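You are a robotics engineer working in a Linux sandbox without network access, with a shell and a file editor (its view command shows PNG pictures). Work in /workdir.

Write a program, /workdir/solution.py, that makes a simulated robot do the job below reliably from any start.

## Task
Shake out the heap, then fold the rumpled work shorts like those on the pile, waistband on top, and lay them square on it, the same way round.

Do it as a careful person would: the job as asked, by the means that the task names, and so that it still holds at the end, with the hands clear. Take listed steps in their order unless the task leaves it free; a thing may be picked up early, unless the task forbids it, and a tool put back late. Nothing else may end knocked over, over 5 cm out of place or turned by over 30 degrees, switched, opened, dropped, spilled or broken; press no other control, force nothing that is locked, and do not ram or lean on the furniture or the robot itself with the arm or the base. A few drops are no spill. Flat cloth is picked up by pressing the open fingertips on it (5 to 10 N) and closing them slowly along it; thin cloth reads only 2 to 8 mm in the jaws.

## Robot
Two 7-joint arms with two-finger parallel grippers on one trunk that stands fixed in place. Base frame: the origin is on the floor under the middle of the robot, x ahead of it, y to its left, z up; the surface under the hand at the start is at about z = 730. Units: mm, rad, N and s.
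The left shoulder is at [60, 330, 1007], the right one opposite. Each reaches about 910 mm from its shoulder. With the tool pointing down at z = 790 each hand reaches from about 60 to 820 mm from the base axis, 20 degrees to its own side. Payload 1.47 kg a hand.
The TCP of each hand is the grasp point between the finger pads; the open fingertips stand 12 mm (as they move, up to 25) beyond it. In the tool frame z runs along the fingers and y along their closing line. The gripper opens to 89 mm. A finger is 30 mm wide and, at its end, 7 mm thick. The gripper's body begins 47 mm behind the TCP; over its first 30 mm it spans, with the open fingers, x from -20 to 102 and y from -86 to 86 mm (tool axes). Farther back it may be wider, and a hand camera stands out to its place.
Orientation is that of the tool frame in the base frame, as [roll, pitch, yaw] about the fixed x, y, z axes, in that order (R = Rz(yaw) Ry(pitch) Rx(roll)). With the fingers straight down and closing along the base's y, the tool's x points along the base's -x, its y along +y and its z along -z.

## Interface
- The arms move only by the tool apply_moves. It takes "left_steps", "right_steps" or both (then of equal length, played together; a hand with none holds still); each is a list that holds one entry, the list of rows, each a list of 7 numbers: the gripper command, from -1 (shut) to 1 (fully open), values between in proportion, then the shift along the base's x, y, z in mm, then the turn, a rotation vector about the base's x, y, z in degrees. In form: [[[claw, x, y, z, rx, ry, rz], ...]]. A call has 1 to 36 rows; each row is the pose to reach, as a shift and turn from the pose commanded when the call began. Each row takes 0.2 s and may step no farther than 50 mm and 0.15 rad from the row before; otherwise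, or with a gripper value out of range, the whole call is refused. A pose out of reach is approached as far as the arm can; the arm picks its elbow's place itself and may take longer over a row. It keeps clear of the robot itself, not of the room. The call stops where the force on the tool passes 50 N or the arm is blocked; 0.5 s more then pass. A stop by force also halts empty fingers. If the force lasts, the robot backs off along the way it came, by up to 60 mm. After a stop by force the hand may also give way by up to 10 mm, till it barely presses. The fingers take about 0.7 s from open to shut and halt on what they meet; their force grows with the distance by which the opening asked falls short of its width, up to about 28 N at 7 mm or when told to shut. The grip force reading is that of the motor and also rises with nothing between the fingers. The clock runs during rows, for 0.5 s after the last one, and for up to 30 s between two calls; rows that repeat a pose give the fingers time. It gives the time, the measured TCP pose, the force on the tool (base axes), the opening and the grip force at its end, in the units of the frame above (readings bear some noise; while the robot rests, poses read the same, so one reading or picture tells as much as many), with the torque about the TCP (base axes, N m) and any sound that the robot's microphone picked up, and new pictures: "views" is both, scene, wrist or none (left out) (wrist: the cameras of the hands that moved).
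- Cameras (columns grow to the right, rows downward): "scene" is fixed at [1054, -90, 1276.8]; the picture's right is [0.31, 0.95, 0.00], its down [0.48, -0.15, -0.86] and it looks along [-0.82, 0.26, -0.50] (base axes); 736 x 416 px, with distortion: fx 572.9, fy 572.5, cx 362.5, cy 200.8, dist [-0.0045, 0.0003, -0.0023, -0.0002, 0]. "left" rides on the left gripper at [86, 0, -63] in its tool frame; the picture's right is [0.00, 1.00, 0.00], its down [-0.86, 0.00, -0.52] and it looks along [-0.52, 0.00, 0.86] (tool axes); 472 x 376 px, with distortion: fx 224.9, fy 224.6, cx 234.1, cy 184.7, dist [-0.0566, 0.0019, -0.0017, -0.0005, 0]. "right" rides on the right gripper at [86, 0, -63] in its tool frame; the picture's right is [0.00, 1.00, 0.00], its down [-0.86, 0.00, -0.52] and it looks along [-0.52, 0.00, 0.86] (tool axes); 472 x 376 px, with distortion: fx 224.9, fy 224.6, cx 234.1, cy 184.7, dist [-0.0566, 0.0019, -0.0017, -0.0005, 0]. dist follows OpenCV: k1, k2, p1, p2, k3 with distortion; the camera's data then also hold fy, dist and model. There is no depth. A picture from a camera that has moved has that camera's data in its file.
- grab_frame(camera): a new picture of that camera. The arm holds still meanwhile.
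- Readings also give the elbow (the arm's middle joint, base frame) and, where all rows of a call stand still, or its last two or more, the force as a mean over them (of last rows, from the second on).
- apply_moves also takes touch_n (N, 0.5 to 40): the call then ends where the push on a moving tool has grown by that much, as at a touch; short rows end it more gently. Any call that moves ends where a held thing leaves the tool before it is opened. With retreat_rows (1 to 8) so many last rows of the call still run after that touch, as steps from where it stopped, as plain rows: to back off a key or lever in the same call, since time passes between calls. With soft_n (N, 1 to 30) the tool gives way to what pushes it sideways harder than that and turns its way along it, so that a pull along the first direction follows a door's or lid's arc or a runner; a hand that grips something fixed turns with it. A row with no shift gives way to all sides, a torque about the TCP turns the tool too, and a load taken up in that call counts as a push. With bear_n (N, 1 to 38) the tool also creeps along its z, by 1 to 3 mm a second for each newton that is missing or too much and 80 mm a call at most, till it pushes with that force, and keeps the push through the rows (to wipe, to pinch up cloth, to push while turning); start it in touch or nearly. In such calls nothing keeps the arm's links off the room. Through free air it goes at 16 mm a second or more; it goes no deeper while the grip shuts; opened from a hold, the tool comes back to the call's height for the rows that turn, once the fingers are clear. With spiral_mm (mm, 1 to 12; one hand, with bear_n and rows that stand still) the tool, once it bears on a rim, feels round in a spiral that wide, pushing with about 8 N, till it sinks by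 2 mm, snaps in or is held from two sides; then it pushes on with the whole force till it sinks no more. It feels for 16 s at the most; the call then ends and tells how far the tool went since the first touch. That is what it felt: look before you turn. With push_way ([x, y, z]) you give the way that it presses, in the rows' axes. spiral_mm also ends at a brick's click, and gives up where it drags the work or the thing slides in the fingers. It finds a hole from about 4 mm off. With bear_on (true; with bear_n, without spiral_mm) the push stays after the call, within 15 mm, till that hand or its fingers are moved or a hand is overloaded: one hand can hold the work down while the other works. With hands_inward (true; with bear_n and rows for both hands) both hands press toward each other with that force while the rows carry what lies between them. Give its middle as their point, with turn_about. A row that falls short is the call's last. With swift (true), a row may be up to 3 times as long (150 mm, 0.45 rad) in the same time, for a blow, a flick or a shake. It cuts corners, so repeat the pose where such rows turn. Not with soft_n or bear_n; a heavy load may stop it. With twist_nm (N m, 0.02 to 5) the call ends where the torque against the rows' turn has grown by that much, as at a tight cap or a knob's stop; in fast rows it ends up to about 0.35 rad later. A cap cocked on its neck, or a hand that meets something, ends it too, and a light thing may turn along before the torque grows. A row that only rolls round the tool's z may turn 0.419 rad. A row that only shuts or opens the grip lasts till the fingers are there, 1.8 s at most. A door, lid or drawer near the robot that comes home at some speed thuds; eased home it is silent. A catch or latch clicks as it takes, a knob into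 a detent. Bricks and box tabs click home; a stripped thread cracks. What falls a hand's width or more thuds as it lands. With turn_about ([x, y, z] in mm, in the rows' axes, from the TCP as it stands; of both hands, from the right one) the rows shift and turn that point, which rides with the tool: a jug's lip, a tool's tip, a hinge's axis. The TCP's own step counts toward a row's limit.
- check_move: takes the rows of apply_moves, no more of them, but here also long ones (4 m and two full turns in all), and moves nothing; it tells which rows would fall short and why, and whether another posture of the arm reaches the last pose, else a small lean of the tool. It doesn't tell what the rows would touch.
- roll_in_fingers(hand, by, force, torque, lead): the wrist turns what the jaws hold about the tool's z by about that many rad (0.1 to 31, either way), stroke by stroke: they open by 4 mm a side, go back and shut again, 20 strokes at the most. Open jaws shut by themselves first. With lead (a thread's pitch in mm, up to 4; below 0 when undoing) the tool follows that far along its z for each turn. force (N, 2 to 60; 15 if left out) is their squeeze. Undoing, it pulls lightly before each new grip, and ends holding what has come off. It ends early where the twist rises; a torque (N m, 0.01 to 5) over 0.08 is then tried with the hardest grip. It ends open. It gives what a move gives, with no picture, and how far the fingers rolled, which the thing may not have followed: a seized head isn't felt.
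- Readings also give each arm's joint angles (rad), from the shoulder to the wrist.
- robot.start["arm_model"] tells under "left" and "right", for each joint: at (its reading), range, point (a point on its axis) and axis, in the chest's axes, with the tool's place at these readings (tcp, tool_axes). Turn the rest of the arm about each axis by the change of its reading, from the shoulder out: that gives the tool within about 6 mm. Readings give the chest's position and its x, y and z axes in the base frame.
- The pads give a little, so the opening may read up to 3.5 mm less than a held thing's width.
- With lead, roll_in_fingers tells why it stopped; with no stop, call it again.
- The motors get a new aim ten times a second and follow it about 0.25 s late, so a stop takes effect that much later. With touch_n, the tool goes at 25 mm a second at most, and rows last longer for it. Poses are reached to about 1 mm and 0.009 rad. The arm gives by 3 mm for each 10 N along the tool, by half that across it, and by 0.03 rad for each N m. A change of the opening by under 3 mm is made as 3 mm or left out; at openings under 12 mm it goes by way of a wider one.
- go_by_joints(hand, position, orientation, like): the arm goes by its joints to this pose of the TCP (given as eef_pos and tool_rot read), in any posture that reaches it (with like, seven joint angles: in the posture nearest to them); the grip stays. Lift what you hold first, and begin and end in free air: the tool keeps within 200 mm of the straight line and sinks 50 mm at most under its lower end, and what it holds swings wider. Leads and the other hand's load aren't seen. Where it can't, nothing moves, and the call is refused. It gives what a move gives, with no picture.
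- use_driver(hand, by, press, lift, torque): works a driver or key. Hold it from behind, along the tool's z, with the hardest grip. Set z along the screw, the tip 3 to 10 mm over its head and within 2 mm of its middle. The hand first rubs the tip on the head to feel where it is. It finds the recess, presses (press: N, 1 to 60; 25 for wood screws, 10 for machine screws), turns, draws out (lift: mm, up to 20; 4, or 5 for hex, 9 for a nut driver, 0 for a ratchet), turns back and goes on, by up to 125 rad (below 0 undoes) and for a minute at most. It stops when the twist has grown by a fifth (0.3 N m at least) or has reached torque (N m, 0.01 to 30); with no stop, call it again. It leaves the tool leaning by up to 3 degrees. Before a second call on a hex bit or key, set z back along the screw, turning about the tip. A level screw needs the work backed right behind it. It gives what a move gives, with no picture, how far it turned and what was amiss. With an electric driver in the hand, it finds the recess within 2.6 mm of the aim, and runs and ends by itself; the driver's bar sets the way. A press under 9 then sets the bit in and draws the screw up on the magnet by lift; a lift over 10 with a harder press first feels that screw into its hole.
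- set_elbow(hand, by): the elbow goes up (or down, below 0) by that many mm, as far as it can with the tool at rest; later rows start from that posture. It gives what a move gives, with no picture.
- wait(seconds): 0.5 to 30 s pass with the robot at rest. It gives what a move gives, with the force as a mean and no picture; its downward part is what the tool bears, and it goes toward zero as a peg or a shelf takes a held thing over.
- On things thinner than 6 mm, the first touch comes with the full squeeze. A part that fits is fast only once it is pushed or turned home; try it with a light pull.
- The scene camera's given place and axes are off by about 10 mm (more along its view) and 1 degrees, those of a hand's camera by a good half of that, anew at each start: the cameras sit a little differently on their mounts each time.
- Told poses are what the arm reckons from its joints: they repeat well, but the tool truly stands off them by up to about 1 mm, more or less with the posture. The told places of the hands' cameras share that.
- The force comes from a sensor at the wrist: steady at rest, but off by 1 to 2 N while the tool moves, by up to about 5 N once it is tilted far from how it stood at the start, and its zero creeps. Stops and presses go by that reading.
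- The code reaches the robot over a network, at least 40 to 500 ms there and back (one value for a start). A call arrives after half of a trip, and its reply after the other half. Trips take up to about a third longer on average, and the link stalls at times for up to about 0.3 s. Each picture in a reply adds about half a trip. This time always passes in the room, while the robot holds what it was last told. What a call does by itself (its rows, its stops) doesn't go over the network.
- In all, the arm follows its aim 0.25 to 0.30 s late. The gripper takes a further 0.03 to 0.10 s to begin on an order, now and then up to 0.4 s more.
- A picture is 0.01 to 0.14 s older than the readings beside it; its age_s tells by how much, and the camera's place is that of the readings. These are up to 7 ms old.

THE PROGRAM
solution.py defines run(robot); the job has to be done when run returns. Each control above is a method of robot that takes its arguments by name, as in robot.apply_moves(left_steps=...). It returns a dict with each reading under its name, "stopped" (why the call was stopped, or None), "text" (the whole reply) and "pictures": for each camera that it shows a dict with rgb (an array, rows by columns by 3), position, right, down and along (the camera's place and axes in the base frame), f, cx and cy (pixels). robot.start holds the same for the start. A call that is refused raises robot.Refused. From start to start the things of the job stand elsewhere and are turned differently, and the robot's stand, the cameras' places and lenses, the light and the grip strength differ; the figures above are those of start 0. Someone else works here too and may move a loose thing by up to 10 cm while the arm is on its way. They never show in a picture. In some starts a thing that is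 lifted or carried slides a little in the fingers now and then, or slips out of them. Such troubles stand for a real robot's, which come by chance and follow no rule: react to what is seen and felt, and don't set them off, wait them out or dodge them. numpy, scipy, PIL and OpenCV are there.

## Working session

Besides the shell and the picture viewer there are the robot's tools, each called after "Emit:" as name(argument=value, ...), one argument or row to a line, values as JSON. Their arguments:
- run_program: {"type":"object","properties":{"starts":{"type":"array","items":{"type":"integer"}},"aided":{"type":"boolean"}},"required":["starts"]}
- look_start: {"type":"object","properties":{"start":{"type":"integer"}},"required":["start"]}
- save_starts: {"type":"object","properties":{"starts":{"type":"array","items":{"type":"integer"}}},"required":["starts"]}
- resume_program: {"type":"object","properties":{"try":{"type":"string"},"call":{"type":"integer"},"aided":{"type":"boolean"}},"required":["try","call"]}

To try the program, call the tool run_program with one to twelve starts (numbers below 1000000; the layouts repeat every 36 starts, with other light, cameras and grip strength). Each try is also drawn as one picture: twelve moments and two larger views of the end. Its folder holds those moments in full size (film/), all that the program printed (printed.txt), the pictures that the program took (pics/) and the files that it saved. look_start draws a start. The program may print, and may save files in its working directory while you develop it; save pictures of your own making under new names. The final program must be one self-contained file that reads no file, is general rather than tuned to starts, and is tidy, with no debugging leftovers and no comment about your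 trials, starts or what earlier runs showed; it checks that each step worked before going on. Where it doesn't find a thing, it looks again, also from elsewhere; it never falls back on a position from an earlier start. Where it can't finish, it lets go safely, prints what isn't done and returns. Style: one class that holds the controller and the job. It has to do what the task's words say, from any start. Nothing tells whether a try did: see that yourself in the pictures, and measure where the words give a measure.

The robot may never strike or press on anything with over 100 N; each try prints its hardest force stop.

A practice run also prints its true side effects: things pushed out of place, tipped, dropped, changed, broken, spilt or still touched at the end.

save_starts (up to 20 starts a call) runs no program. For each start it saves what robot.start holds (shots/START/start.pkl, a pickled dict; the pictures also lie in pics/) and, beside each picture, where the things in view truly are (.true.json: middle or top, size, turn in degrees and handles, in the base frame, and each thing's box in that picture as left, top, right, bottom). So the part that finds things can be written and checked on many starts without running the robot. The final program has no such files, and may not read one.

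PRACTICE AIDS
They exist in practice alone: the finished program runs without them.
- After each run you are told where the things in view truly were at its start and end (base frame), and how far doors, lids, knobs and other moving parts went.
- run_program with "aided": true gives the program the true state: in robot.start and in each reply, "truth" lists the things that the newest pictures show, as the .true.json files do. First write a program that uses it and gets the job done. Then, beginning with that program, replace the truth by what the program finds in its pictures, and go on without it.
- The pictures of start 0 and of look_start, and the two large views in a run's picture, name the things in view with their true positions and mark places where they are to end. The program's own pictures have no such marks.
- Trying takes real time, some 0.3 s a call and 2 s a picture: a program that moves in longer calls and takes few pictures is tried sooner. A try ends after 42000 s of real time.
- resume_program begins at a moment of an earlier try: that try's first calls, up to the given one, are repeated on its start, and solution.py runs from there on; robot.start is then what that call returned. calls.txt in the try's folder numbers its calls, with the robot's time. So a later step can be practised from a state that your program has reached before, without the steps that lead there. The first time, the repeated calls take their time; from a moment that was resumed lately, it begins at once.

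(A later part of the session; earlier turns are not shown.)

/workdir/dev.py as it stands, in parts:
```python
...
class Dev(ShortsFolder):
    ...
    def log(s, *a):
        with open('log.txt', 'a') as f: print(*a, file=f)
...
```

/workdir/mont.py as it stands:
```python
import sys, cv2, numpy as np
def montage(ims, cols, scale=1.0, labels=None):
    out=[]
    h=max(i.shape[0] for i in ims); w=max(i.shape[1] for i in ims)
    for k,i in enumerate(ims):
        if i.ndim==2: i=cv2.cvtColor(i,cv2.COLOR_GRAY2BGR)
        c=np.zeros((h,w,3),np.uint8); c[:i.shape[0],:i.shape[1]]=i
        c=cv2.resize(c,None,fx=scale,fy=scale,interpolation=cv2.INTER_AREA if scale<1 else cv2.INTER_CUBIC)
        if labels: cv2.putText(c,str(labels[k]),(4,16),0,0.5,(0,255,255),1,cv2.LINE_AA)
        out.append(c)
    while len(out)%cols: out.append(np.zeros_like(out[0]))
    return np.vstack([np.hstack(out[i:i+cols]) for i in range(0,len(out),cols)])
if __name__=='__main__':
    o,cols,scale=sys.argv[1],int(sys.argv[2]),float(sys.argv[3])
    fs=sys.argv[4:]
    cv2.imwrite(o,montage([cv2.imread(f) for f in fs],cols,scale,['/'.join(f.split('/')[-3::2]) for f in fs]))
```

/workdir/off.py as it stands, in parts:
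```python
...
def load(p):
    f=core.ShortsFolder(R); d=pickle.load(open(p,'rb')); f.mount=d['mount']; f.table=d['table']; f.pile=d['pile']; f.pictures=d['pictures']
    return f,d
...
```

```bash
cd /workdir && sed -n 800,1160p core.py
```

```text
        yaws = swung if yaws is None else {h: np.clip(swung[h] + wrap(yaws[h] - swung[h], 180), -135, 135) for h in HANDS}
        first = np.linalg.norm((poses["left"] - poses["right"])[:2])
        gap, middle = min(first - 10, widest), (poses["left"] + poses["right"])[:2] / 2
        stations = []
        for part in (0.0, 0.33, 0.67, 1.0):
            half = toward(90 - swing * (1 - part)) * (first - 10 + (gap - first + 10) * part) / 2
            centre = middle + (np.array([560, 180]) - middle) * part
            stations.append({h: ([*(centre + side * half), self.table + 170 + 430 * part],
                                 poses[h][3] + (yaws[h] - poses[h][3]) * part) for h, side in SIDES})
        self.carry(*stations)
        if gap < widest - 5:
            self.move({h: self.shifted(h, [0, side * (widest - gap) / 2, 0]) for h, side in SIDES}, touch_n=2.5)
            self.move({h: self.shifted(h, [0, -3 * side, 0]) for h, side in SIDES})
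        self.shake(HANDS)
        return self.pose["left"][1] - self.pose["right"][1]

    def abreast(self, x, y, height, gap):
        return {h: ([x, y + side * gap / 2, self.table + height], None) for h, side in SIDES}

    def lay_toward_robot(self, gap):
        """Draws what hangs from both hands over the table, so that its lower end lies far from the robot."""
        room = min(self.free_width(), self.edge + 600) - self.edge
        y = self.edge + room / 2 + 10
        far = min(y + 60, 60 + gap / 2)
        self.carry(*(self.abreast(*station) for station in (
            (790, far, 560, gap), (815, far, 410, gap), (660, (y + far) / 2, 390, gap), (300, y, 45, min(gap, room - 70)))))
        self.let_go(HANDS)

    def lay_flat(self, gap, outs, aside):
        """Draws shorts that hang by the waist over the table: hems near, the right seam just over its edge."""
        middle = self.edge + HOLD_WIDTH - LAY_OVERHANG - 5 + aside
        yaws = {h: np.clip(self.pose[h][3] + SLANT, -135, 135) for h in HANDS}

        def corners(x):
            y = middle + (x - 483) * np.tan(np.radians(SLANT))
            return {h: (x, y) + side * gap / 2 * toward(90 + SLANT) for h, side in SIDES}
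        self.carry(*({h: ([*point, self.table + height], yaws[h]) for h, point in corners(x).items()}
                     for x, height in ((215, 560), (220, 425), (380, 395), (690, 75))))
        self.touch_down(corners(712), {h: toward(heading(out) + SLANT) for h, out in outs.items()})

    def touch_down(self, points, outs):
        """Brings the pinched corners down to these points and lets go of them."""
        self.holding = set()
        poses = {h: self.stance(h, points[h], self.pose[h][3], 45, self.table + 6, turns=[0])[0] for h in HANDS}
        if all(pose is not None for pose in poses.values()) and self.move(poses, step=25):
            self.smooth_out(outs)
        else:
            self.let_go(HANDS)

    def hold_by_waist(self, mask):
        """Takes the shorts by their waistband and lays them flat. Returns False if it is not at hand."""
        edge, inward, whole = self.waistband(mask)
        length, distance = 0 if edge is None else np.linalg.norm(edge[-1] - edge[0]), distance_to(mask)
        whole = whole and length > 345
        if length < 280 or not whole and self.history[-1] == "band":
            return False
        way = (edge[-1] - edge[0]) / length
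        if whole:
            other = edge[::-1], True
        elif distance(edge[0] + 357 * way + 15 * inward)[0] < -6:
            other = np.vstack([edge[:86], edge[0] + 372 * way])[::-1], True
        else:
            other = edge[:-12][:72][::-1], False
        grips = []
        for end, corner in ((edge, True), other):
            along = unit(end[20] - end[3])
            deeper = unit(inward - (inward @ along) * along)
            point = end[0] + (26 * along + 26 * deeper if corner else 40 * deeper)
            if not self.on_table(point) or distance(point)[0] > -8:
                return False
            grips.append((point, -unit(deeper + corner * along), corner))
        options = [(*self.plan_pair([left[0], right[0]], [heading(left[1]) + 90, heading(right[1]) + 90]),
                    dict(left=left, right=right)) for left, right in (grips, grips[::-1])]
        _, poses, swing, grips = min(options, key=lambda option: option[0])
        if poses is None:
            return False
        self.history.append("waist" if whole else "band")
        if self.pinch(poses, {h: grips[h][1] for h in HANDS}, 45):
            slants = {h: 45 * side * grips[h][2] for h, side in SIDES}
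            gap = self.lift_pair(poses, swing, 375, {h: slants[h] - 90 for h in HANDS})
            self.lay_flat(gap, {h: toward(slants[h]) for h in HANDS}, np.sign(sum(slants.values())) * (172 - gap / 2))
        return True

    def hold_by_tips(self, mask):
        """Takes the shorts by two corners far apart, spreads and shakes them. Returns False if none will do."""
        grips, pairs = self.tip_grips(mask), []
        just_held = [any(np.linalg.norm(grip[0] - point) < 100 for point in self.released) for grip in grips]
        for i, a in enumerate(grips):
            for j, b in enumerate(grips[:i]):
                length = way_through(mask, a[0], b[0])
                fresh = just_held[i] + just_held[j] < (1 if self.history[-1] in ("waist", "band") else 2)
                if length > 400 and np.linalg.norm(a[0] - b[0]) > 200 and fresh:
                    pairs.append((length + 0.5 * (min(a[2], 100) + min(b[2], 100)), a, b))
        for _, a, b in sorted(pairs, key=lambda pair: -pair[0])[:3]:
            _, poses, swing = min((self.plan_pair([left[0], right[0]], [left[1], right[1]])
                                   for left, right in ((a, b), (b, a))), key=lambda plan: plan[0])
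            if poses:
                self.history.append("tips")
                if self.pinch(poses):
                    self.lay_toward_robot(self.lift_pair(poses, swing, 570))
                return True
        return False

    def spread(self, mask, smooth):
        """Takes the shorts one step nearer to lying flat; a hold that has just left them creased is not repeated."""
        if self.has_room() and self.history[-1] != "begun":
            if (smooth or self.history[-1] != "waist") and self.hold_by_waist(mask):
                return
            if self.history[-1] in ("one", "tips", "band", "waist") and self.history[-3:] != ["tips"] * 3 \
                    and self.hold_by_tips(mask):
                return
        self.history.append("one")
        self.hang_by_one(mask)

    # ---- Folding ----

    @staticmethod
    def sides_at(mask, place, s):
        """How far the silhouette reaches to the right and to the left of the centre line, s from the waist."""
        across = np.arange(-380, 380, 1.0)
        inside = across[distance_to(mask)(placed(np.c_[np.full(len(across), -s), across], place)) < 0]
        return (inside.min(), inside.max()) if len(inside) else (0.0, 0.0)

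    def lies_flat(self, mask):
        """The shorts' place if they lie flat with their hems near; else None."""
        place, misfit = fit(FLAT, mask, [SLANT], self.edge)
        limit = min(13 + 3 * self.history.count("waist"), 24)
        right, left = self.sides_at(mask, place, 150)
        return place if np.percentile(abs(misfit), 90) < limit and left - right > 478 - limit else None

    def overhangs(self, place):
        """How far the right seam stands over the table's edge, at the cross fold and at the hem."""
        return self.edge - placed([(-HOLD_AT, -HOLD_WIDTH), (-470, -294)], place)[:, 1]

    def lack_of_room(self, place):
        """How far flat shorts have to go to the left, lest they slide off the table once they are halved."""
        return max(self.overhangs(place) - (30, 42))

    def lies_halved(self, mask):
        """The shorts' place if one leg lies on the other; else None."""
        place, misfit = fit(HALF, mask, [SLANT], self.edge)
        return place if np.percentile(abs(misfit), 90) < 24 and abs(place[2] - SLANT) < 14 else None

    def fold_in_half(self, mask, place):
        """Lays the left leg on the right one, held by its side seam and by its hem corner. Returns True if they held."""
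        left = toward(place[2] + 90)
        drag = max(self.lack_of_room(place), 0) * left
        rim = placed(smooth_rim(mask) - place[:2], [0, 0, -place[2]])
        grips = {"left": (np.array([-100, self.sides_at(mask, place, 100)[1]]) - 22 * toward(70), 70, 0),
                 "right": (rim[np.argmax(rim @ toward(135))] + (27, -19), TAB_WAY, TAB_SHORT)}
        poses, start, end, outs = {}, {}, {}, {}
        for hand, (point, out, short) in grips.items():
            start[hand], end[hand] = (placed(p, place) + drag for p in (point, point * [1, -1] + (0, short)))
            outs[hand] = toward(place[2] + out)
            poses[hand] = self.stance(hand, start[hand], place[2] + out - 90, 15, self.table)[0]
        if any(pose is None for pose in poses.values()):
            return False
        if not self.pinch({h: pose - np.r_[drag, np.zeros(5)] for h, pose in poses.items()}, outs, 42):
            return False
        self.holding, legs = set(), []
        if np.linalg.norm(drag) > 3:
            self.move({h: self.shifted(h, np.r_[drag, -12]) for h in HANDS}, step=12)
        turns = {"left": 2 * wrap(place[2] - poses["left"][3], 180), "right": -82 - poses["right"][3]}
        for part, rise in ((0.06, 0.25), (0.25, 0.6), (0.5, 0.78), (0.75, 0.6), (0.94, 0.25), (1, 0)):
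            legs.append({})
            for h in HANDS:
                tip = np.r_[start[h] + (end[h] - start[h]) * part,
                            self.table + 12 + rise * np.linalg.norm(end[h] - start[h]) / 2]
                yaw = poses[h][3] + part * turns[h]
                lean = self.at(h, tip + (0, 0, 24), yaw, way=toward(yaw) if h == "left" else left)[4:6]
                legs[-1][h] = self.tipped(tip, yaw, lean)
        held = self.move(*legs[:4], step=40)
        held = self.move(*legs[4:], step=25) and held and self.holds(*HANDS)
        wipes = dict(left=-42 * left, right=30 * toward(place[2] - 155))
        self.move(dict({h: self.shifted(h, grip=-0.1) for h in HANDS}, rows=3), {"rows": 2},
                  dict({h: self.shifted(h, np.r_[wipes[h], 4], -0.1) for h in HANDS}, rows=3),
                  {h: self.shifted(h, np.r_[wipes[h] - 15 * left, 60], -0.1) for h in HANDS})
        self.released = []
        return held

    def take_at_fold(self, mask, place):
        """Grips all layers at either end of the cross fold. Returns the gap between the fingertips, or None.

        The left hand pinches the centre fold; the right one takes the seams over the table's edge from the side."""
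        left = toward(place[2] + 90)
        fold = placed([-HOLD_AT, self.sides_at(mask, place, HOLD_AT - 20)[1]], place)
        pose = self.stance("left", fold - INSET * left, place[2], 0, self.table + 4, turns=[0])[0]
        right = placed([-HOLD_AT, self.sides_at(mask, place, HOLD_AT)[0]], place)
        pull = self.edge - OVERHANG - min(right[1], fold[1] - HOLD_WIDTH + 10)
        seam = fold - left * (fold[1] - self.edge + 9) / left[1]

        def slid(way):
            return {"left": pose + np.r_[way * left, 6, np.zeros(4)]}

        def beside(back, height, grip):
            lying = self.tipped([*(seam - back * left), self.table + height], place[2], 85 * left)
            return {"right": np.r_[lying[:6], grip]}
        if pose is None or not self.pinch({"left": pose}, {"left": left}, INSET + 20, press=8):
            return None
        self.holding = set()
        self.move(slid(0), slid(pull), step=12)
        arrived = self.move(beside(80, 170, OPEN), beside(80, -8, OPEN), beside(12, -8, OPEN))
        for attempt in range(4 * arrived):
            self.move(beside(-19, -8, OPEN), touch_n=8)
            self.move(dict(beside(-13, 2, 0.4), rows=2), beside(-3, 8, 0.26), {"rows": 2}, beside(0, 5, -0.4),
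                      beside(0, 4, SHUT), {"rows": 2})
            width = self.reading["right_width"]
            if self.holds(*HANDS) and (2.85 if attempt < 2 else 0) < width < 14:
                self.holding = set(HANDS)
                return np.linalg.norm(fold - seam) + pull - INSET
            if width >= 14:     # the jaws have the table's top
                seam = seam - 5 * left
            else:               # the jaws have one leg at the most
                pull -= 14
            self.move(dict(right=self.shifted("right", grip=OPEN), rows=3), beside(12, -8, OPEN))
            self.move(slid(pull), step=7)
        self.let_go(HANDS)
        return None

    def drape_on_pile(self, gap):
        """Lets both ends hang from the cross fold and draws them onto the pile, the legs underneath."""
        turn = heading(self.pose["right"][4:6]) - 90
        yaw = self.pose["left"][3] - turn
        here = (self.pose["left"][:3] + 24 * self.rotation(self.pose["left"])[:, 2])[:2]

        def hold(point, angle, height, low=0.0):
            left = toward(angle + 90)
            return {"left": self.tipped([*point, height], yaw + angle, 10 * (1 - low) * toward(angle)),
                    "right": self.tipped([*(point - (gap - 1) * left), height], angle, (85 - 25 * low) * left)}

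        def over(u, height, low=0.0):
            v = HAND_V[0] + low * (HAND_V[1] - HAND_V[0])
            return hold(placed([u, v], self.pile), self.pile[2], self.table + PILE_TOP + height, low)
        if not self.move(hold(here, turn, self.table + 40), hold(here, turn, self.table + 370), step=35):
            raise Slipped
        self.shake(HANDS, 60)
        if not (self.move(over(200, 280), {"rows": 3})
                and self.move(over(200, 212), over(110, 200), over(10, 115, 0.4), step=20)):
            raise Slipped
        self.holding = set()
        for _ in range(2):
            if self.move(over(-75, 40, 0.9), over(END_U, 15, 1), step=15):
                break
        out = {h: np.r_[side * toward(self.pile[2] + 90), 0] for h, side in SIDES}
        self.move(dict({h: self.shifted(h, (0, 0, 4), -0.6) for h in HANDS}, rows=3), {"rows": 2})
        self.move({h: self.shifted(h, 50 * out[h]) for h in HANDS}, step=15)
        self.move({h: self.shifted(h, 10 * out[h] + (0, 0, 50)) for h in HANDS},
                  {h: self.at(h, self.pose[h][:3] + 70 * out[h] + (0, 0, 220)) for h in HANDS})
        self.move({"right": self.rest_pose("right")})

    def measure_packet(self):
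        """How far cloth reaches beyond the pile's near, right, far and left edge, and how creased its top is."""
        parts = self.view_pile(PILE_TOP + 14)
        self.pile_shape = placed(smooth_rim(parts[0], 10) - self.pile[:2], [0, 0, -self.pile[2]])
        rim = placed(GRID[np.any(parts, 0)] - self.pile[:2], [0, 0, -self.pile[2]])
        beyond = np.r_[PACKET.min(0) - rim.min(0), rim.max(0) - PACKET.max(0)]
        shade = np.log(self.top_view(self.pictures[0], self.table + PILE_TOP + 20)[0].mean(2) + 5)
        creases = ndimage.gaussian_filter(shade, 2) - ndimage.gaussian_filter(shade, 7)
        return beyond, creases[fill(placed([(-95, 0), (60, 0), (60, 115), (-95, 115)], self.pile))].std()

    def lies_neatly(self):
        """Whether the shorts lie smooth and square on the pile; the first attempts are judged more strictly."""
        beyond, creases = self.measure_packet()
        limit = min(17 + 3 * self.history.count("take"), 23)
        return (beyond - (3, 6, 0, 0)).max() < limit and creases < 0.04

    def lift_off_pile(self):
        """Takes the badly laid shorts off the pile again."""
        self.history.append("one")
        self.make_room()
        for spot, opening in (((85, 45), 40), ((-40, 30), 40), ((-40, 30), 55)):
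            pose = self.stance("left", placed(spot, self.pile), self.pile[2], 90, self.table + PILE_TOP + 14)[0]
            if pose is not None and self.pinch({"left": pose}, opening=opening, press=5):
                self.pile_shape = PACKET
                self.carry({"left": ([*pose[:2], self.table + 480], None)})
                self.shake_and_draw_out()
                self.find_pile()
                return
        raise Unfinished("the shorts lie on the pile, but not neatly")

    # ---- The job ----

    def advance(self):
        """Looks at the shorts and takes the next step. Returns True once they lie neatly on the pile."""
        mask = self.survey()
        if mask is None:
            if "take" not in self.history[-2:]:
                raise Unfinished("the shorts are not to be seen on the table")
            self.lift_off_pile()
            return False
        if not self.history:
            self.feel_table(mask)
            self.history.append("begun")
        last, place = self.history[-1], None
        if last in ("halved", "take") and "halved" in self.history[-3:]:
            halved = self.lies_halved(mask)
            if halved is not None:
                return self.lay_on_pile(mask, halved)
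        if last in ("waist", "band", "missed") and self.history[-3:] != ["missed"] * 3:
            place = self.lies_flat(mask)
        if place is not None and -38 < self.lack_of_room(place) < 30 and abs(place[2] - SLANT) < 6:
            self.history.append("halved" if self.fold_in_half(mask, place) else "missed")
        elif not self.make_room(mask):
            self.spread(mask, place is not None)
        return False

    def lay_on_pile(self, mask, place):
        """Brings the pile within reach of both hands, then folds the halved shorts across onto it."""
        self.check_pile()
        if np.linalg.norm((self.pile - NEAR_SPOT)[:2]) > 40:
            if not self.move_board(NEAR_SPOT, 15, mask) and np.linalg.norm((self.pile - NEAR_SPOT)[:2]) > 40:
                self.history.append("missed")
            return False
        self.rest()
        self.history.append("take")
        gap = self.take_at_fold(mask, place)
        if gap is None:
            return False
        self.drape_on_pile(gap)
        if self.lies_neatly():
            return True
        if self.reading["t"] > PATIENCE - 450:
            raise Unfinished("the shorts lie on the pile, but not neatly")
        self.lift_off_pile()
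        return False

    def fold_onto_pile(self):
        self.get_bearings()
        for _ in range(ROUNDS):
            if self.reading["t"] > PATIENCE:
                break
            try:
                if self.advance():
                    return
            except Slipped:
                self.history.append("missed")
                self.put_down()
        raise Unfinished("the shorts could not be folded neatly")

    def tidy_up(self):
        """Lets go, slides the board back to its place and takes the hands away."""
        if any(pose[6] < OPEN or pose[2] < self.table + 150 for pose in self.pose.values()):
            self.put_down()
        self.rest()
        if self.home is not None:
            self.move_board(self.home, 18)
            self.rest()
            if np.linalg.norm((self.pile - self.home)[:2]) > 40 or abs(self.pile[2] - self.home[2]) > 20:
                raise Unfinished("the board is not back in its place")

    def work(self):
        for step in (self.fold_onto_pile, self.tidy_up):
            try:
                step()
            except (Unfinished, self.robot.Refused) as trouble:
                print("Not done:", trouble)
```

```bash
cd /workdir && cat dev.py exp.py mk.sh tops.py; ls runs | tail -14; ls runs/028_start57; nproc; uptime
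```

```text
import os, pickle, time, json
class Tap:
    def __init__(s, robot, owner):
        s.r = robot; s.start = robot.start; s.Refused = robot.Refused; s.n = 0; s.o = owner; s.truth = None; s.pile = None; s.t0 = time.time()
    def __getattr__(s, name):
        def call(**kw):
            t0 = time.time(); s.n += 1
            try: l = getattr(s.r, name)(**kw)
            except s.Refused as e:
                s.o.log('REFUSED', s.n, name, e); raise
            if name == 'check_move': return l
            for t in l.get('truth') or []:
                if t['name'] == 'blue work shorts': s.truth = t
                if t['name'].startswith('folded') and t['centre'][2] > 759: s.pile = t
            if 't' not in l: return l
            notes = [x[:170] for x in l['text'].split('\n') if (':' not in x[:26] and not x.startswith(('left joints', 'right joints'))) or 'sound' in x]
            opts = {k: v for k, v in kw.items() if not k.endswith('_steps') and k not in ('views', 'like', 'position', 'orientation')}
            notes = [x for x in notes if not x.startswith('hardest')]
            s.o.log('#%d' % s.n, name[:5], opts or '', 't%.1f' % l['t'], 'r%.0f' % (time.time()-t0), *['%s%s F%s w%s/%.0f e%d q%s' % (h[0], np.round(l[h+'_eef_pos']).astype(int).tolist(), l[h+'_wrist_force'], l[h+'_width'], l[h+'_finger_force'], l[h+'_elbow'][1], np.round(np.array(l[h+'_joint angles'])[[2,4,6]], 1).tolist()) for h in HANDS if h+'_steps' in kw or kw.get('hand') == h], *notes)
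            if any(t['name'] == 'blue work shorts' for t in l.get('truth') or []): s.o.log('   true', s.o.brief())
            return l
        return call

class Dev(ShortsFolder):
    KEEP = ('robot', 'reading')
    def __init__(s, robot, state=None):
        s.k = 0
        tap = Tap(robot, s)
        if state is None: super().__init__(tap)
        else:
            s.__dict__.update(pickle.load(open(state, 'rb'))); s.robot = tap; s.reading = robot.start; tap.n = s.calls
    def log(s, *a):
        with open('log.txt', 'a') as f: print(*a, file=f)
    def note(s, *a):
        s.log('==', *a); print(*a, flush=True)
    def save(s, tag=''):
        s.calls = s.robot.n
        pickle.dump({k: v for k, v in s.__dict__.items() if k not in s.KEEP}, open('state_%d.pkl' % s.calls, 'wb'))
        s.log('== saved', tag, 'call', s.calls, s.robot.truth and s.robot.truth['centre'], s.robot.pile and s.robot.pile['centre'], s.pile.round())
    film = None; mask = None; drapes = 0; limit = 330; redo_until = 0; redo_limit = 330
    def play(s, rows, **o):
        if s.film and o.get('views') == 'none' and 'bear_n' not in o: o['views'] = s.film
        return super().play(rows, **o)
    def filmed(s, kind, f, *a):
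        s.film = kind
        try: return f(*a)
        finally: s.film = None
    def advance(s):
        if s.reading['t'] > s.limit and s.history[-1] not in ('halved', 'take', 'waist'):
            s.survey(); s.draw('end', s.mask); raise Unfinished('time')
        s.save(' '.join(s.history[-3:]))
        return super().advance()
    def survey(s):
        s.mask = super().survey(); s.seen = s.pictures; s.polys = []
        return s.mask
    def waistband(s, mask):
        r = super().waistband(mask)
        if r[0] is not None: s.polys.append(r[0]); s.log('== band', round(np.linalg.norm(r[0][-1]-r[0][0])), r[2])
        return r
    def pinch(s, poses, *a, **k):
        tag = s.history[-1] if not s.stage else s.stage
        s.draw(tag, s.mask, [p[:2] for p in poses.values()], s.polys, pictures=s.seen); s.log('==', tag, [np.round(p).astype(int).tolist() for p in poses.values()])
        ok = super().pinch(poses, *a, **k)
        if not ok: s.log('== pinch failed')
        return ok
    stage = None
    def brief(s):
        t = s.robot.truth
        return t and (np.round(t['own_corners']+[t['neck']]).astype(int).tolist(), t['top_z'], t['lies_open'])
    def lies_flat(s, mask):
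        place, m = fit(FLAT, mask, [SLANT], s.edge); r = super().lies_flat(mask); s.polys.append(placed(FLAT, place))
        s.log('== flat fit', place.round(1).tolist(), s.overhangs(place).round(), np.percentile(abs(m), [50, 90, 100]).round(1), r is not None, s.brief()); return r
    def lies_halved(s, mask):
        place, m = fit(HALF, mask, [SLANT], s.edge); r = super().lies_halved(mask); s.polys.append(placed(HALF, place))
        s.log('== half fit', place.round(1), np.percentile(abs(m), [50, 90, 100]).round(1), r is not None, s.brief()); return r
    def lift_pair(s, *a):
        g = super().lift_pair(*a); s.log('== gap', round(g)); return g
    def fold_in_half(s, *a):
        s.stage = 'fold'
        try: return s.filmed('scene', super().fold_in_half, *a)
        finally: s.stage = None
    def drape_on_pile(s, *a):
        return s.filmed('both', super().drape_on_pile, *a)
    def move_board(s, goal, *a):
        if goal is NEAR_SPOT: s.draw('halved', s.mask, [], s.polys, pictures=s.seen)
        return super().move_board(goal, *a)
    def take_at_fold(s, mask, place):
        s.log('== sides', s.sides_at(mask, place, HOLD_AT), 'overhangs', s.overhangs(place).round())
        g = s.filmed('both', super().take_at_fold, mask, place); s.log('== took', g, s.reading['left_width'], s.reading['right_width']); return g
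    tidy = True
    def tidy_up(s):
        if s.tidy: super().tidy_up()
    def put_down(s):
        s.log('== put down', s.holding); return super().put_down()
    def measure_packet(s):
        beyond, creases = super().measure_packet(); pile = s.pile; s.drapes += 1
        s.draw('final', None, [], [placed(PACKET, pile)], height=s.table+50)
        t = s.robot.truth; loc = lambda p: np.r_[placed(np.array(p[:2])-pile[:2], [0, 0, -pile[2]]), p[2]-774].round().astype(int).tolist()
        s.log('== final beyond', beyond.round(), 'creases', round(creases, 3), *(('top', t['top_z']-774, 'corners', [loc(p) for p in t['corners']], 'own', [loc(p) for p in t['own_corners']], 'neck', loc(t['neck'])) if t else ()))
        pictures = s.pictures; s.move({'left': s.rest_pose('left')})
        side = s.look(right=s.eye([*placed([0, -330], pile), s.table+230], pile[2]+80, 70*toward(pile[2]+80)))['right']
        cv2.imwrite('side_%d.png' % s.drapes, side['rgb'][..., ::-1]); s.move({'right': s.rest_pose('right')}); s.pictures = pictures
        s.save('draped')
        return beyond, creases
    def lies_neatly(s):
        ok = super().lies_neatly(); s.log('== neat', ok)
        if not ok and s.reading['t'] > s.redo_limit: raise Unfinished('not neat')
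        return ok and s.reading['t'] > s.redo_until
    def draw(s, tag, mask=None, marks=(), polys=(), pictures=None, height=None):
        pictures = pictures or s.pictures
        tot = np.zeros(GRID.shape[:2]+(3,)); W = np.zeros(GRID.shape[:2])
        for p in pictures:
            c, sh = s.top_view(p, height or s.table+6); w = sh*(1e-12+ndimage.distance_transform_edt(sh)**3); tot += c*w[..., None]; W += w
        im = np.clip(tot/np.maximum(W, 1e-13)[..., None]*1.35, 0, 255).astype(np.uint8)
        px = lambda p: tuple(int(round(v)) for v in cells(p)[::-1])
        if mask is not None and mask.any():
            for p in outline(mask)[::4]: im[px(p)[::-1]] = (255, 255, 0)
        for poly in polys: cv2.polylines(im, [np.array([px(p) for p in poly])], True, (0, 255, 255), 1)
        t = s.robot.truth
        if t:
            for p, col in zip(t['own_corners']+[t['neck']], [(255, 0, 0), (255, 128, 0), (0, 255, 0), (0, 160, 0), (255, 255, 255)]): cv2.circle(im, px(p), 3, col, -1)
        for p in marks: cv2.drawMarker(im, px(p), (255, 0, 255), cv2.MARKER_TILTED_CROSS, 10, 2)
        s.k += 1
        im = np.ascontiguousarray(im[::-1, ::-1, ::-1])
        cv2.putText(im, '%s c%d %s' % (tag, s.robot.n, t['lies_open'] if t else ''), (im.shape[1]-330, im.shape[0]-6), 0, 0.5, (255, 255, 255), 1, cv2.LINE_AA)
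        cv2.imwrite('top_%02d.png' % s.k, im)
        pickle.dump(dict(mask=mask, truth=t, pictures=pictures, mount=s.mount, table=s.table, tag=tag, pile=s.pile, held=s.released, history=s.history, true_pile=s.robot.pile), open('top_%02d.pkl' % s.k, 'wb'))

STARTS = [43, 47, 48, 49, 50, 56, 57, 58, 61, 67, 70, 71]
def run(robot):
    global TAB_WAY, TAB_SHORT
    n = STARTS.index(int(os.getcwd().split('start')[-1])) if 'dry' not in os.getcwd() else 0
    TAB_WAY, TAB_SHORT = (157, 172)[n % 2], (-6, 8)[n // 2 % 2]
    s = Dev(robot)
    s.redo_limit = 385
    s.redo_until = 385 if n % 3 else 0
    s.log('== variant', TAB_WAY, TAB_SHORT)
    s.work()
    print(' '.join(s.history), '| real', round(time.time()-s.robot.t0))
cat core.py dev.py exp.py > solution.py; python3 -m py_compile solution.py; date
import sys,glob,cv2
from mont import montage
# tops.py scale cols dirs...
ims=[];lab=[]
sc,cols=float(sys.argv[1]),int(sys.argv[2])
for d in sys.argv[3:]:
    sel=None
    if ':' in d: d,sel=d.split(':')
    fs=sorted(glob.glob(d+'/top_*.png'))
    if sel: fs=[fs[int(i)] for i in sel.split(',') if -len(fs)<=int(i)<len(fs)]
    for f in fs: ims.append(cv2.imread(f)[40:,210:]); lab.append(d.split('/')[-1]+' '+f[-6:-4])
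cv2.imwrite('tmp/a.png',montage(ims,cols,sc,lab))
026_start69
027_start65
028_start43
028_start47
028_start48
028_start49
028_start50
028_start56
028_start57
028_start58
028_start61
028_start67
028_start70
028_start71
calls.txt
film
film.png
log.txt
pics
printed.txt
solution.py
state_10.pkl
state_103.pkl
state_119.pkl
state_23.pkl
state_37.pkl
state_53.pkl
state_70.pkl
state_86.pkl
top_01.pkl
top_01.png
top_02.pkl
top_02.png
top_03.pkl
top_03.png
top_04.pkl
top_04.png
top_05.pkl
top_05.png
top_06.pkl
top_06.png
top_07.pkl
top_07.png
top_08.pkl
top_08.png
2
 13:01:02 up 10:36,  0 users,  load average: 0.09, 0.06, 0.01
```

```bash
cd /workdir && python3 tops.py 0.62 8 runs/028_start57 runs/028_start61 runs/028_start70 && python3 -c "
import cv2; print(cv2.imread('tmp/a.png').shape)"; for s in 43 47 48 49 50 56 57 58 61 67 70 71; do echo $s $(tail -1 runs/028_start$s/printed.txt); done
```

```text
(744, 2080, 3)
43 begun one one tips waist tips waist missed one tips | real 9201
47 begun one tips waist halved take | real 8976
48 begun one tips band tips waist halved take | real 9782
49 begun one tips tips band tips band | real 8925
50 begun one one tips missed one missed one tips | real 7969
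56 begun one tips waist tips tips tips | real 9541
57 begun one one tips tips tips one tips | real 9976
58 begun one one tips tips waist halved take | real 10189
61 begun one tips band waist tips tips | real 9104
67 begun one tips tips waist halved take | real 9644
70 begun one tips waist tips tips tips | real 8824
71 begun one tips waist halved take one | real 9244
```

View /workdir/tmp/a.png

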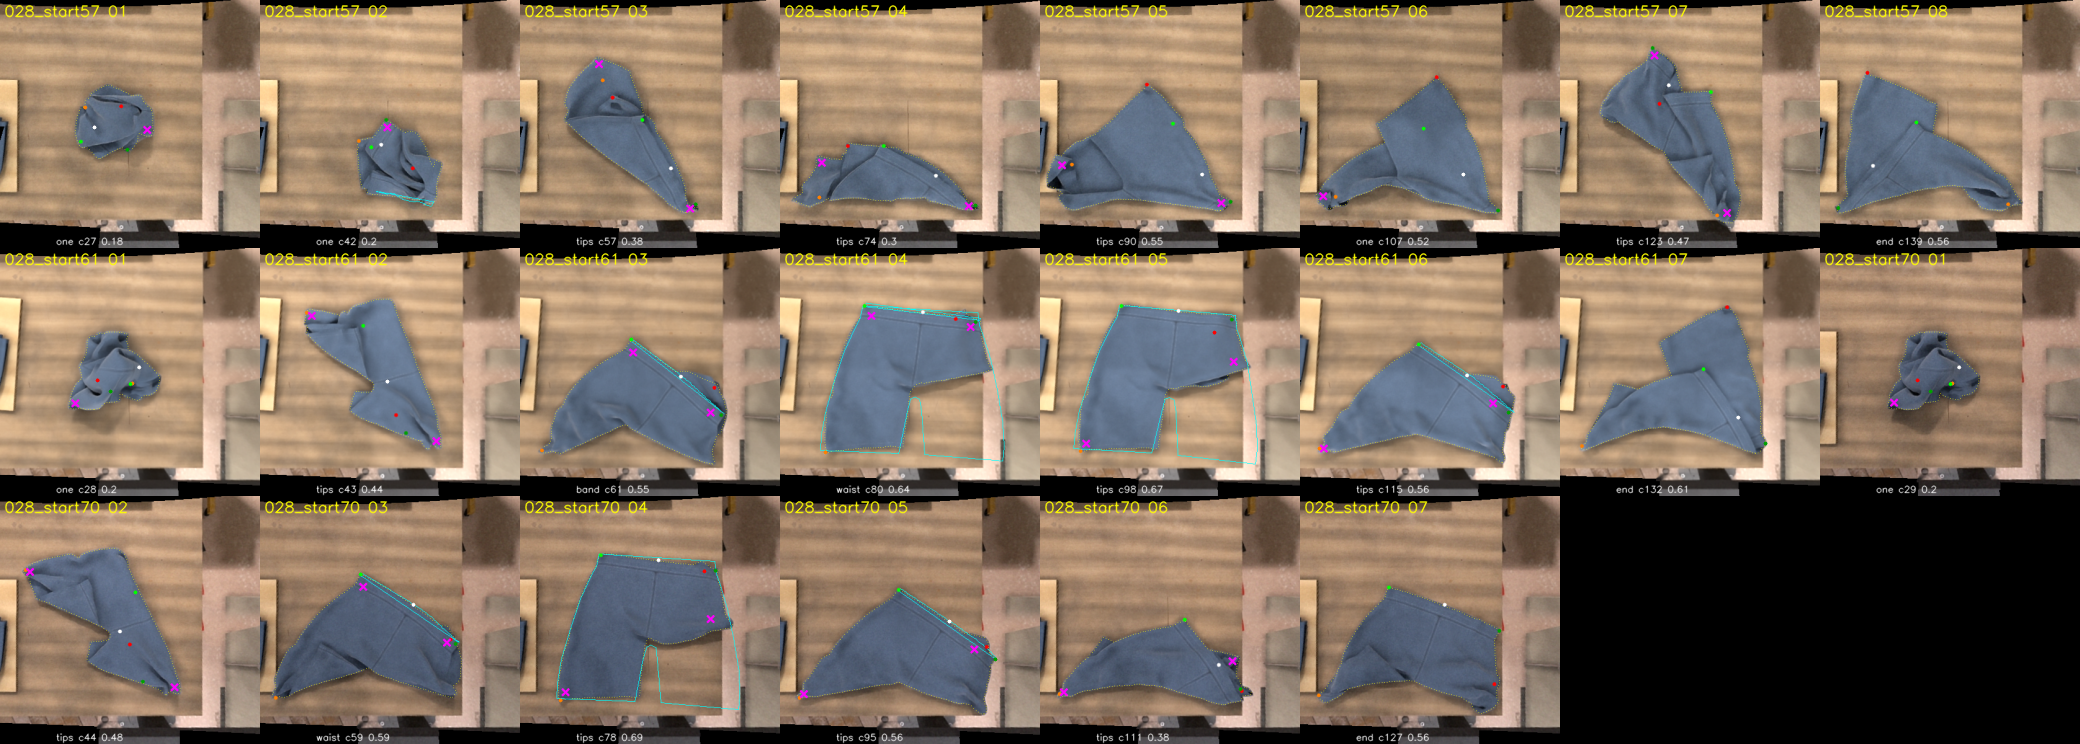

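```bash
cd /workdir && cat > tmp/steps.py <<'EOF'
import sys,glob,re,pickle,numpy as np,ast
# for each unfolding step: which true corners were pinched, grip widths, next openness
for run in sys.argv[1:]:
  for d in sorted(glob.glob('runs/%s_start*'%run),key=lambda s:int(s.split('start')[-1])):
    try: L=open(d+'/log.txt').read().split('\n')
    except: continue
    tops=[pickle.load(open(f,'rb')) for f in sorted(glob.glob(d+'/top_*.pkl'))]
    ev=[(i,l) for i,l in enumerate(L) if re.match(r'== (one|tips|waist|band|fold|take|turn) \[',l)]
    tops=[t for t in tops if t['tag'] in ('one','tips','waist','band','fold','take','turn')]
    out=[]
    for (i,l),t in zip(ev,tops):
        tag=l.split()[1]
        if tag in('take',): break
        P=np.array(ast.literal_eval(l[l.index('['):]))[:,:2]
        tr=t['truth']; C=np.array(tr['own_corners'])[:,:2]
        names=[]
        for p in P:
            dd=np.linalg.norm(C-p,axis=1)
            names.append(''.join('HhWw'[k] for k in np.argsort(dd) if dd[k]<75) or '-')
        w=None;k=0
        for m in L[i+1:i+14]:
            if m.startswith('== pinch failed'): w='FAIL';break
            if m.startswith('#') and 'bear_n' in m: k=1
            elif m.startswith('#') and k: w=w or '/'.join(re.findall(r' w(-?[\d.]+)/',m))
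            if m.startswith('== saved'): break
        out.append('%s(%s %s o%.2f)'%(tag,','.join(names),w,tr['lies_open']) if tag!='fold' else 'FOLD')
    print(d[5:],' '.join(out))
EOF
python3 tmp/steps.py 021 023 025 026 028
```

```text
021_start0 one(- 7.2 o0.18) tips(h,- 10.4/4.3 o0.36) waist(W,w 3.2/4.1 o0.61) FOLD waist(W,w 3.5/3.5 o0.91) FOLD waist(W,w 4.3/3.2 o0.93) FOLD waist(W,w 4.1/3.2 o0.94) FOLD waist(W,w 4.3/2.9 o0.94) FOLD waist(W,w 4.3/2.9 o0.94) FOLD waist(W,w 4.3/2.9 o0.94) FOLD waist(W,w 4.3/3.5 o0.92) FOLD waist(W,w 4.3/2.9 o0.93) FOLD waist(W,w 4.3/3.5 o0.94)
021_start8 one(- 9.6 o0.18) one(Whw 6.8 o0.20) tips(-,wh 4.8/5.2 o0.37) tips(w,h 6.5/7.6 o0.60) tips(H,h 2.4/6.8 o0.56) waist(w,W 4.0/3.6 o0.62) waist(w,W 4.0/3.6 o0.84) waist(w,W 4.3/4.8 o0.84) waist(w,W 4.3/4.3 o0.85) tips(H,W 6.5/4.8 o0.84) waist(-,w 3.6/2.9 o0.52) waist(w,W 3.6/3.6 o0.65) waist(w,W 3.6/3.6 o0.85) waist(w,W 3.6/3.6 o0.85) tips(H,W 4.8/4.8 o0.85) tips(H,h 5.2/3.1 o0.56) waist(w,W 3.6/4.3 o0.67)
021_start9 one(- 6.8 o0.20) tips(h,- 3.9/6.5 o0.46) waist(W,Hw 3.1/4.4 o0.57) FOLD waist(W,w 3.6/4.4 o0.93) FOLD waist(W,w 3.1/4.4 o0.93) FOLD
021_start10 one(- 7.5 o0.20) waist(-,w 2.7/3.3 o0.34) waist(W,w 3.9/3.3 o0.85) waist(W,w 3.6/3.6 o0.88) waist(W,w 3.3/3.6 o0.88) tips(W,H 3.9/2.7 o0.88) tips(h,H 3.3/3.9 o0.58) waist(W,w 3.6/6.9 o0.68) waist(W,w 3.3/6.3 o0.85) FOLD
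021_start15 one(- 6.1 o0.18) tips(h,- 4.0/4.0 o0.36) tips(h,- 3.6/3.6 o0.59) waist(W,w 3.6/3.6 o0.68) FOLD one(- 5.0 o0.45) one(Hh 10.4 o0.19) tips(-,hH 8.6/10.1 o0.37) tips(H,h 3.6/4.7 o0.59) waist(w,W 4.0/3.2 o0.65) FOLD
021_start16 one(- 6.5 o0.18) tips(h,- 3.7/5.9 o0.37) waist(W,w 4.0/4.0 o0.56) FOLD
021_start17 one(- 7.7 o0.20) tips(h,- 4.5/8.0 o0.45) waist(W,Hw 3.5/3.2 o0.49) FOLD one(- 6.7 o0.50) tips(H,- 4.8/7.0 o0.43) tips(H,h 3.5/9.0 o0.70) waist(w,W FAIL o0.69) waist(w,W 3.5/5.1 o0.68) FOLD waist(w,W 3.5/5.8 o0.91) FOLD waist(w,W 3.5/6.4 o0.91) FOLD waist(w,W 3.5/3.5 o0.89) FOLD waist(w,W 3.5/7.0 o0.91) FOLD waist(w,W 3.2/5.1 o0.91) FOLD
021_start18 one(- 6.6 o0.20) tips(h,- 3.5/6.6 o0.43) waist(W,Hw 3.5/5.9 o0.56) waist(W,Hw 3.5/4.3 o0.70) waist(W,Hw 3.5/3.9 o0.71) FOLD waist(W,w 3.1/3.9 o0.91) FOLD waist(W,w 3.5/4.3 o0.95) FOLD
021_start19 one(- 6.9 o0.20) tips(h,- 4.0/4.3 o0.39) waist(W,w 3.6/2.6 o0.51) FOLD
021_start20 one(- 6.7 o0.20) tips(h,- 10.2/7.0 o0.44) waist(W,Hw 4.5/6.7 o0.55) waist(W,wH 3.2/5.1 o0.70) waist(W,Hw 3.2/3.8 o0.71) waist(W,Hw 3.5/4.5 o0.72) tips(h,Hw 8.3/7.7 o0.72) tips(h,- 3.2/7.7 o0.38) tips(h,w 10.9/6.1 o0.55) one(h 3.8 o0.54) tips(w,h 6.7/6.4 o0.39) one(HW 4.8 o0.22) waist(W,w 3.5/7.7 o0.46) FOLD
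021_start23 one(- 6.0 o0.18) tips(h,- 3.6/4.8 o0.37) waist(W,w 3.2/3.6 o0.64) FOLD waist(W,w 3.2/3.6 o0.92) FOLD
021_start25 one(- 7.7 o0.20) tips(h,- 4.0/5.5 o0.39) waist(W,H 3.3/10.8 o0.55) waist(W,w 3.3/3.5 o0.90) waist(W,w 3.5/3.5 o0.91) waist(W,w 3.3/3.5 o0.89) tips(h,w 4.0/4.0 o0.90) tips(h,H 4.8/3.5 o0.56) waist(W,w 3.5/4.0 o0.66) FOLD
023_start0 one(- 6.4 o0.18) tips(h,w 2.9/4.3 o0.41) turn(W,w 3.5/4.1 o0.60) waist(w,W 3.2/4.3 o0.56) FOLD
023_start8 one(- 8.8 o0.18) one(h 6.0 o0.22) tips(H,h 3.6/4.3 o0.53) waist(w,W 3.6/2.9 o0.77) FOLD
023_start9 one(- 7.3 o0.20) tips(h,- 2.9/6.8 o0.41) turn(W,Hw 3.6/3.6 o0.50) waist(w,W 3.6/3.6 o0.55) waist(w,W 3.9/2.9 o0.94) waist(w,W 3.9/3.6 o0.96) waist(w,W 8.1/3.6 o0.96) FOLD
023_start10 one(- 7.2 o0.20) tips(h,- 3.9/4.8 o0.41) turn(W,wH 3.6/4.5 o0.55) tips(h,H 3.9/4.5 o0.47) tips(h,- 4.5/4.5 o0.43) tips(h,H 4.5/5.1 o0.39) one(H 5.1 o0.41)
023_start15 one(- 6.8 o0.18) tips(h,- 5.0/6.5 o0.39) turn(W,w 3.2/4.3 o0.68) waist(wH,W 4.0/3.6 o0.56) tips(H,h 10.1/6.8 o0.88) one(w 5.8 o0.29) tips(-,w 10.4/7.2 o0.34) tips(h,H FAIL o0.53) tips(h,w FAIL o0.53)
023_start16 one(- 8.7 o0.18) tips(h,- 3.1/8.1 o0.43) turn(W,w 3.7/3.1 o0.61) waist(wH,W 3.1/3.1 o0.54) tips(H,h 3.7/6.5 o0.83) band(w,W 4.7/3.1 o0.74) waist(w,W 4.3/4.3 o0.82) FOLD
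023_start17 one(- 8.0 o0.20) tips(h,- 9.3/6.1 o0.45) turn(W,wH 3.5/4.8 o0.49) waist(wH,W 4.5/3.5 o0.49) tips(-,h 7.0/3.8 o0.69) tips(H,h 4.8/5.1 o0.53) waist(w,W 5.1/3.2 o0.71) waist(w,W 5.8/3.5 o0.93) waist(w,W 6.1/7.0 o0.94) tips(H,h 6.7/4.8 o0.85)
023_start18 one(- 12.1 o0.20) tips(h,- 10.1/8.2 o0.46) turn(W,Hw 4.3/3.5 o0.52) waist(w,W 5.1/3.5 o0.51) waist(w,W 3.5/8.2 o0.94) FOLD
023_start19 one(- 6.3 o0.20) tips(h,- 9.2/4.3 o0.48) turn(W,w 3.6/4.3 o0.50) waist(Hw,W 5.0/3.6 o0.50) tips(-,h 7.3/4.3 o0.68) tips(H,h FAIL o0.54) tips(-,h 6.3/4.0 o0.54) one(h 5.0 o0.51) tips(-,h 7.6/3.3 o0.40)
023_start23 one(- 10.0 o0.18) tips(h,- 4.4/5.6 o0.38) turn(W,w 3.2/3.6 o0.65) waist(w,W 4.4/3.6 o0.54) turn(w,W 7.6/3.2 o0.94) tips(H,- 4.0/5.2 o0.60) waist(w,W 3.6/4.0 o0.70) FOLD
023_start24 one(- 6.5 o0.18) one(h 4.3 o0.19) tips(w,h 4.7/4.0 o0.46) tips(H,h 4.3/3.7 o0.52) waist(w,W 6.5/3.7 o0.68) FOLD
023_start27 one(- 10.0 o0.18) one(h 4.4 o0.22) tips(w,h 4.8/6.0 o0.42) tips(H,h 4.4/3.6 o0.60) waist(w,W 4.0/4.0 o0.70) FOLD
025_start0 one(- 7.2 o0.18) one(hW 4.9 o0.18) tips(H,h 4.3/9.3 o0.40) waist(w,W 3.5/3.2 o0.78) FOLD
025_start8 one(- 10.3 o0.18) one(w 7.9 o0.22) tips(h,w 5.2/6.5 o0.44) tips(h,H 4.3/4.0 o0.60) turn(W,w 3.6/3.6 o0.69) tips(h,- 4.8/4.8 o0.60) tips(h,H 4.8/4.3 o0.47)
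025_start9 one(- 11.2 o0.20) tips(h,- 3.6/4.4 o0.44) turn(W,wH 3.6/3.9 o0.54) band(-,w 6.5/3.9 o0.65) one(w 5.2 o0.58) tips(h,w 4.4/10.4 o0.40) tips(h,H 3.6/3.6 o0.40)
025_start10 one(- 7.2 o0.20) tips(h,- 4.5/4.8 o0.36) waist(W,wH 4.5/4.5 o0.46) FOLD
025_start15 one(- 6.5 o0.18) tips(h,- 4.7/4.0 o0.32) band(W,w 3.6/3.2 o0.63) band(W,w 3.6/3.2 o0.88) tips(h,- 3.6/5.0 o0.85) waist(W,w 4.0/4.0 o0.67) FOLD band(-,- 0.4/3.6 o0.49)
025_start16 one(- 8.7 o0.18) one(w 7.1 o0.22) tips(h,w 3.7/5.9 o0.41) tips(h,H 7.8/4.3 o0.61) waist(W,w 4.0/6.5 o0.68) FOLD
025_start17 one(- 8.0 o0.20) tips(h,- 3.5/4.5 o0.46) band(W,H 3.5/4.8 o0.57) waist(W,w 3.5/4.5 o0.65) FOLD one(- 7.7 o0.50) band(-,- 3.2/2.6 o0.29)
025_start18 one(- 12.1 o0.20) tips(h,- 3.9/6.6 o0.44) band(W,- 3.1/10.5 o0.54) one(h 4.3 o0.87) tips(w,h 6.6/3.9 o0.34) tips(H,h 3.5/3.9 o0.58) waist(w,W 5.5/4.3 o0.68) FOLD
025_start19 one(- 7.3 o0.20) tips(h,- 4.3/5.0 o0.45) band(W,- 3.6/10.9 o0.52) band(W,w 3.3/2.6 o0.88) tips(h,H 7.3/3.6 o0.79) turn(W,w 3.6/4.3 o0.80) waist(W,w 4.3/4.3 o0.56) tips(h,H 6.3/7.9 o0.57)
025_start23 one(- 10.4 o0.18) tips(h,- 3.6/6.0 o0.35) waist(W,w 4.0/3.6 o0.63) FOLD
025_start24 one(- 8.7 o0.18) one(w 7.1 o0.22) tips(h,w 4.7/6.8 o0.38) tips(h,H 4.3/4.3 o0.56) band(W,- 3.7/2.8 o0.68) band(W,w 3.7/3.1 o0.83) tips(h,- 4.0/4.7 o0.82)
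025_start27 one(- 6.4 o0.18) one(w 6.8 o0.21) tips(h,w 4.0/4.0 o0.39) tips(h,H 5.2/4.0 o0.53) waist(W,w 3.6/4.0 o0.71) FOLD
026_start37 one(- 9.7 o0.18) one(Ww 5.8 o0.21) tips(h,w 6.5/7.2 o0.45) tips(h,H 4.7/3.2 o0.47) waist(W,w 4.0/4.3 o0.69) FOLD
026_start38 one(- 6.4 o0.20) tips(h,- 7.3/7.3 o0.39) waist(W,wH 3.6/3.6 o0.50) FOLD
026_start39 one(- 6.8 o0.20) tips(h,- 3.3/4.0 o0.46) waist(W,wH 3.5/3.3 o0.52) FOLD
026_start40 one(- 10.4 o0.18) tips(W,- 8.0/6.4 o0.31) tips(h,H 4.4/6.0 o0.54) waist(W,w 3.2/3.6 o0.60) FOLD
026_start41 one(- 10.4 o0.18) one(- 9.1 o0.22) tips(H,- 5.6/6.7 o0.37) band(-,w 3.5/6.7 o0.58) one(- 5.1 o0.60) tips(h,- 9.6/6.1 o0.45)
026_start42 one(- 8.4 o0.18) one(Ww 7.1 o0.21) tips(h,Ww 4.3/8.1 o0.33) tips(h,H 3.7/4.0 o0.58) waist(W,w 4.3/4.3 o0.68) FOLD
026_start62 one(- 7.6 o0.20) tips(h,- 3.6/4.0 o0.45) waist(W,Hw 4.0/3.1 o0.57) FOLD
026_start64 one(- 7.5 o0.20) tips(h,- 3.5/5.2 o0.44) band(W,wH 3.5/3.2 o0.51) FOLD
026_start65 one(- 7.7 o0.18) one(w 6.0 o0.21) tips(h,w 5.3/6.8 o0.41) tips(-,w 4.4/4.8 o0.37) band(W,w 4.4/6.5 o0.51) tips(h,H 4.1/2.7 o0.86) band(W,w 7.7/5.3 o0.72)
026_start66 one(- 6.9 o0.18) tips(h,- 4.3/4.8 o0.41) waist(W,w 3.6/4.8 o0.61) FOLD
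026_start68 one(- 6.5 o0.20) tips(h,- 4.6/4.2 o0.47) waist(W,wH 4.2/3.4 o0.54) FOLD
026_start69 one(- 8.0 o0.18) one(hW 4.8 o0.21) tips(-,h 6.8/3.5 o0.39) waist(w,W 3.2/3.2 o0.61) FOLD
028_start43 one(- 12.9 o0.18) one(hW 3.7 o0.22) tips(-,h 6.5/3.1 o0.38) waist(w,W FAIL o0.64) tips(H,h 3.1/4.1 o0.64) waist(w,W 3.7/4.1 o0.72) one(- 6.5 o0.29) tips(H,W 4.1/8.2 o0.42)
028_start47 one(- 7.6 o0.18) tips(h,H 4.0/6.8 o0.35) waist(W,w 2.9/3.6 o0.52) FOLD
028_start48 one(- 9.9 o0.18) tips(h,- 4.3/5.6 o0.33) band(W,w 3.3/3.6 o0.65) tips(h,H 4.0/4.0 o0.85) waist(W,w 3.6/3.6 o0.78) FOLD
028_start49 one(- 10.0 o0.18) tips(W,- 7.6/7.6 o0.32) tips(h,H 4.0/6.5 o0.53) band(W,w 3.6/4.0 o0.60) tips(h,- 7.6/5.2 o0.89) band(W,w 4.0/4.0 o0.67)
028_start50 one(- 9.9 o0.18) one(Ww 6.5 o0.21) tips(h,w 6.8/8.8 o0.42) one(H 6.0 o0.24) one(W 6.5 o0.18) tips(H,W 4.4/3.9 o0.49)
028_start56 one(- 7.2 o0.20) tips(h,- 4.3/4.7 o0.46) waist(W,wH 3.6/4.7 o0.51) tips(h,- 4.0/7.6 o0.67) tips(h,Hw 4.3/6.5 o0.55) tips(h,- 3.6/4.7 o0.38)
028_start57 one(- 7.5 o0.18) one(w 7.5 o0.20) tips(h,w 6.3/4.5 o0.38) tips(-,w 4.5/3.9 o0.30) tips(h,w 4.8/4.5 o0.55) one(h 4.5 o0.52) tips(w,h 5.1/5.7 o0.47)
028_start58 one(- 7.8 o0.18) one(hW 7.0 o0.20) tips(H,h 5.2/11.1 o0.38) tips(H,h 2.2/12.6 o0.51) waist(w,W 3.7/3.7 o0.72) FOLD
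028_start61 one(- 6.8 o0.20) tips(h,- 4.7/3.2 o0.44) band(W,w 4.0/6.8 o0.55) waist(W,wH 4.3/4.3 o0.64) tips(h,- 4.7/7.2 o0.67) tips(h,wH 4.3/5.8 o0.56)
028_start67 one(- 6.3 o0.18) tips(-,- 13.3/8.4 o0.30) tips(hW,- 2.1/5.9 o0.41) waist(W,w 3.1/3.5 o0.61) FOLD
028_start70 one(- 6.4 o0.20) tips(h,- 3.5/6.7 o0.48) waist(W,Hw 3.2/4.3 o0.59) tips(h,- 4.3/8.7 o0.69) tips(h,Hw 3.5/8.4 o0.56) tips(h,- 4.1/11.3 o0.38)
028_start71 one(- 6.1 o0.18) tips(h,- 5.1/6.1 o0.34) waist(W,w 3.5/5.1 o0.65) FOLD
```

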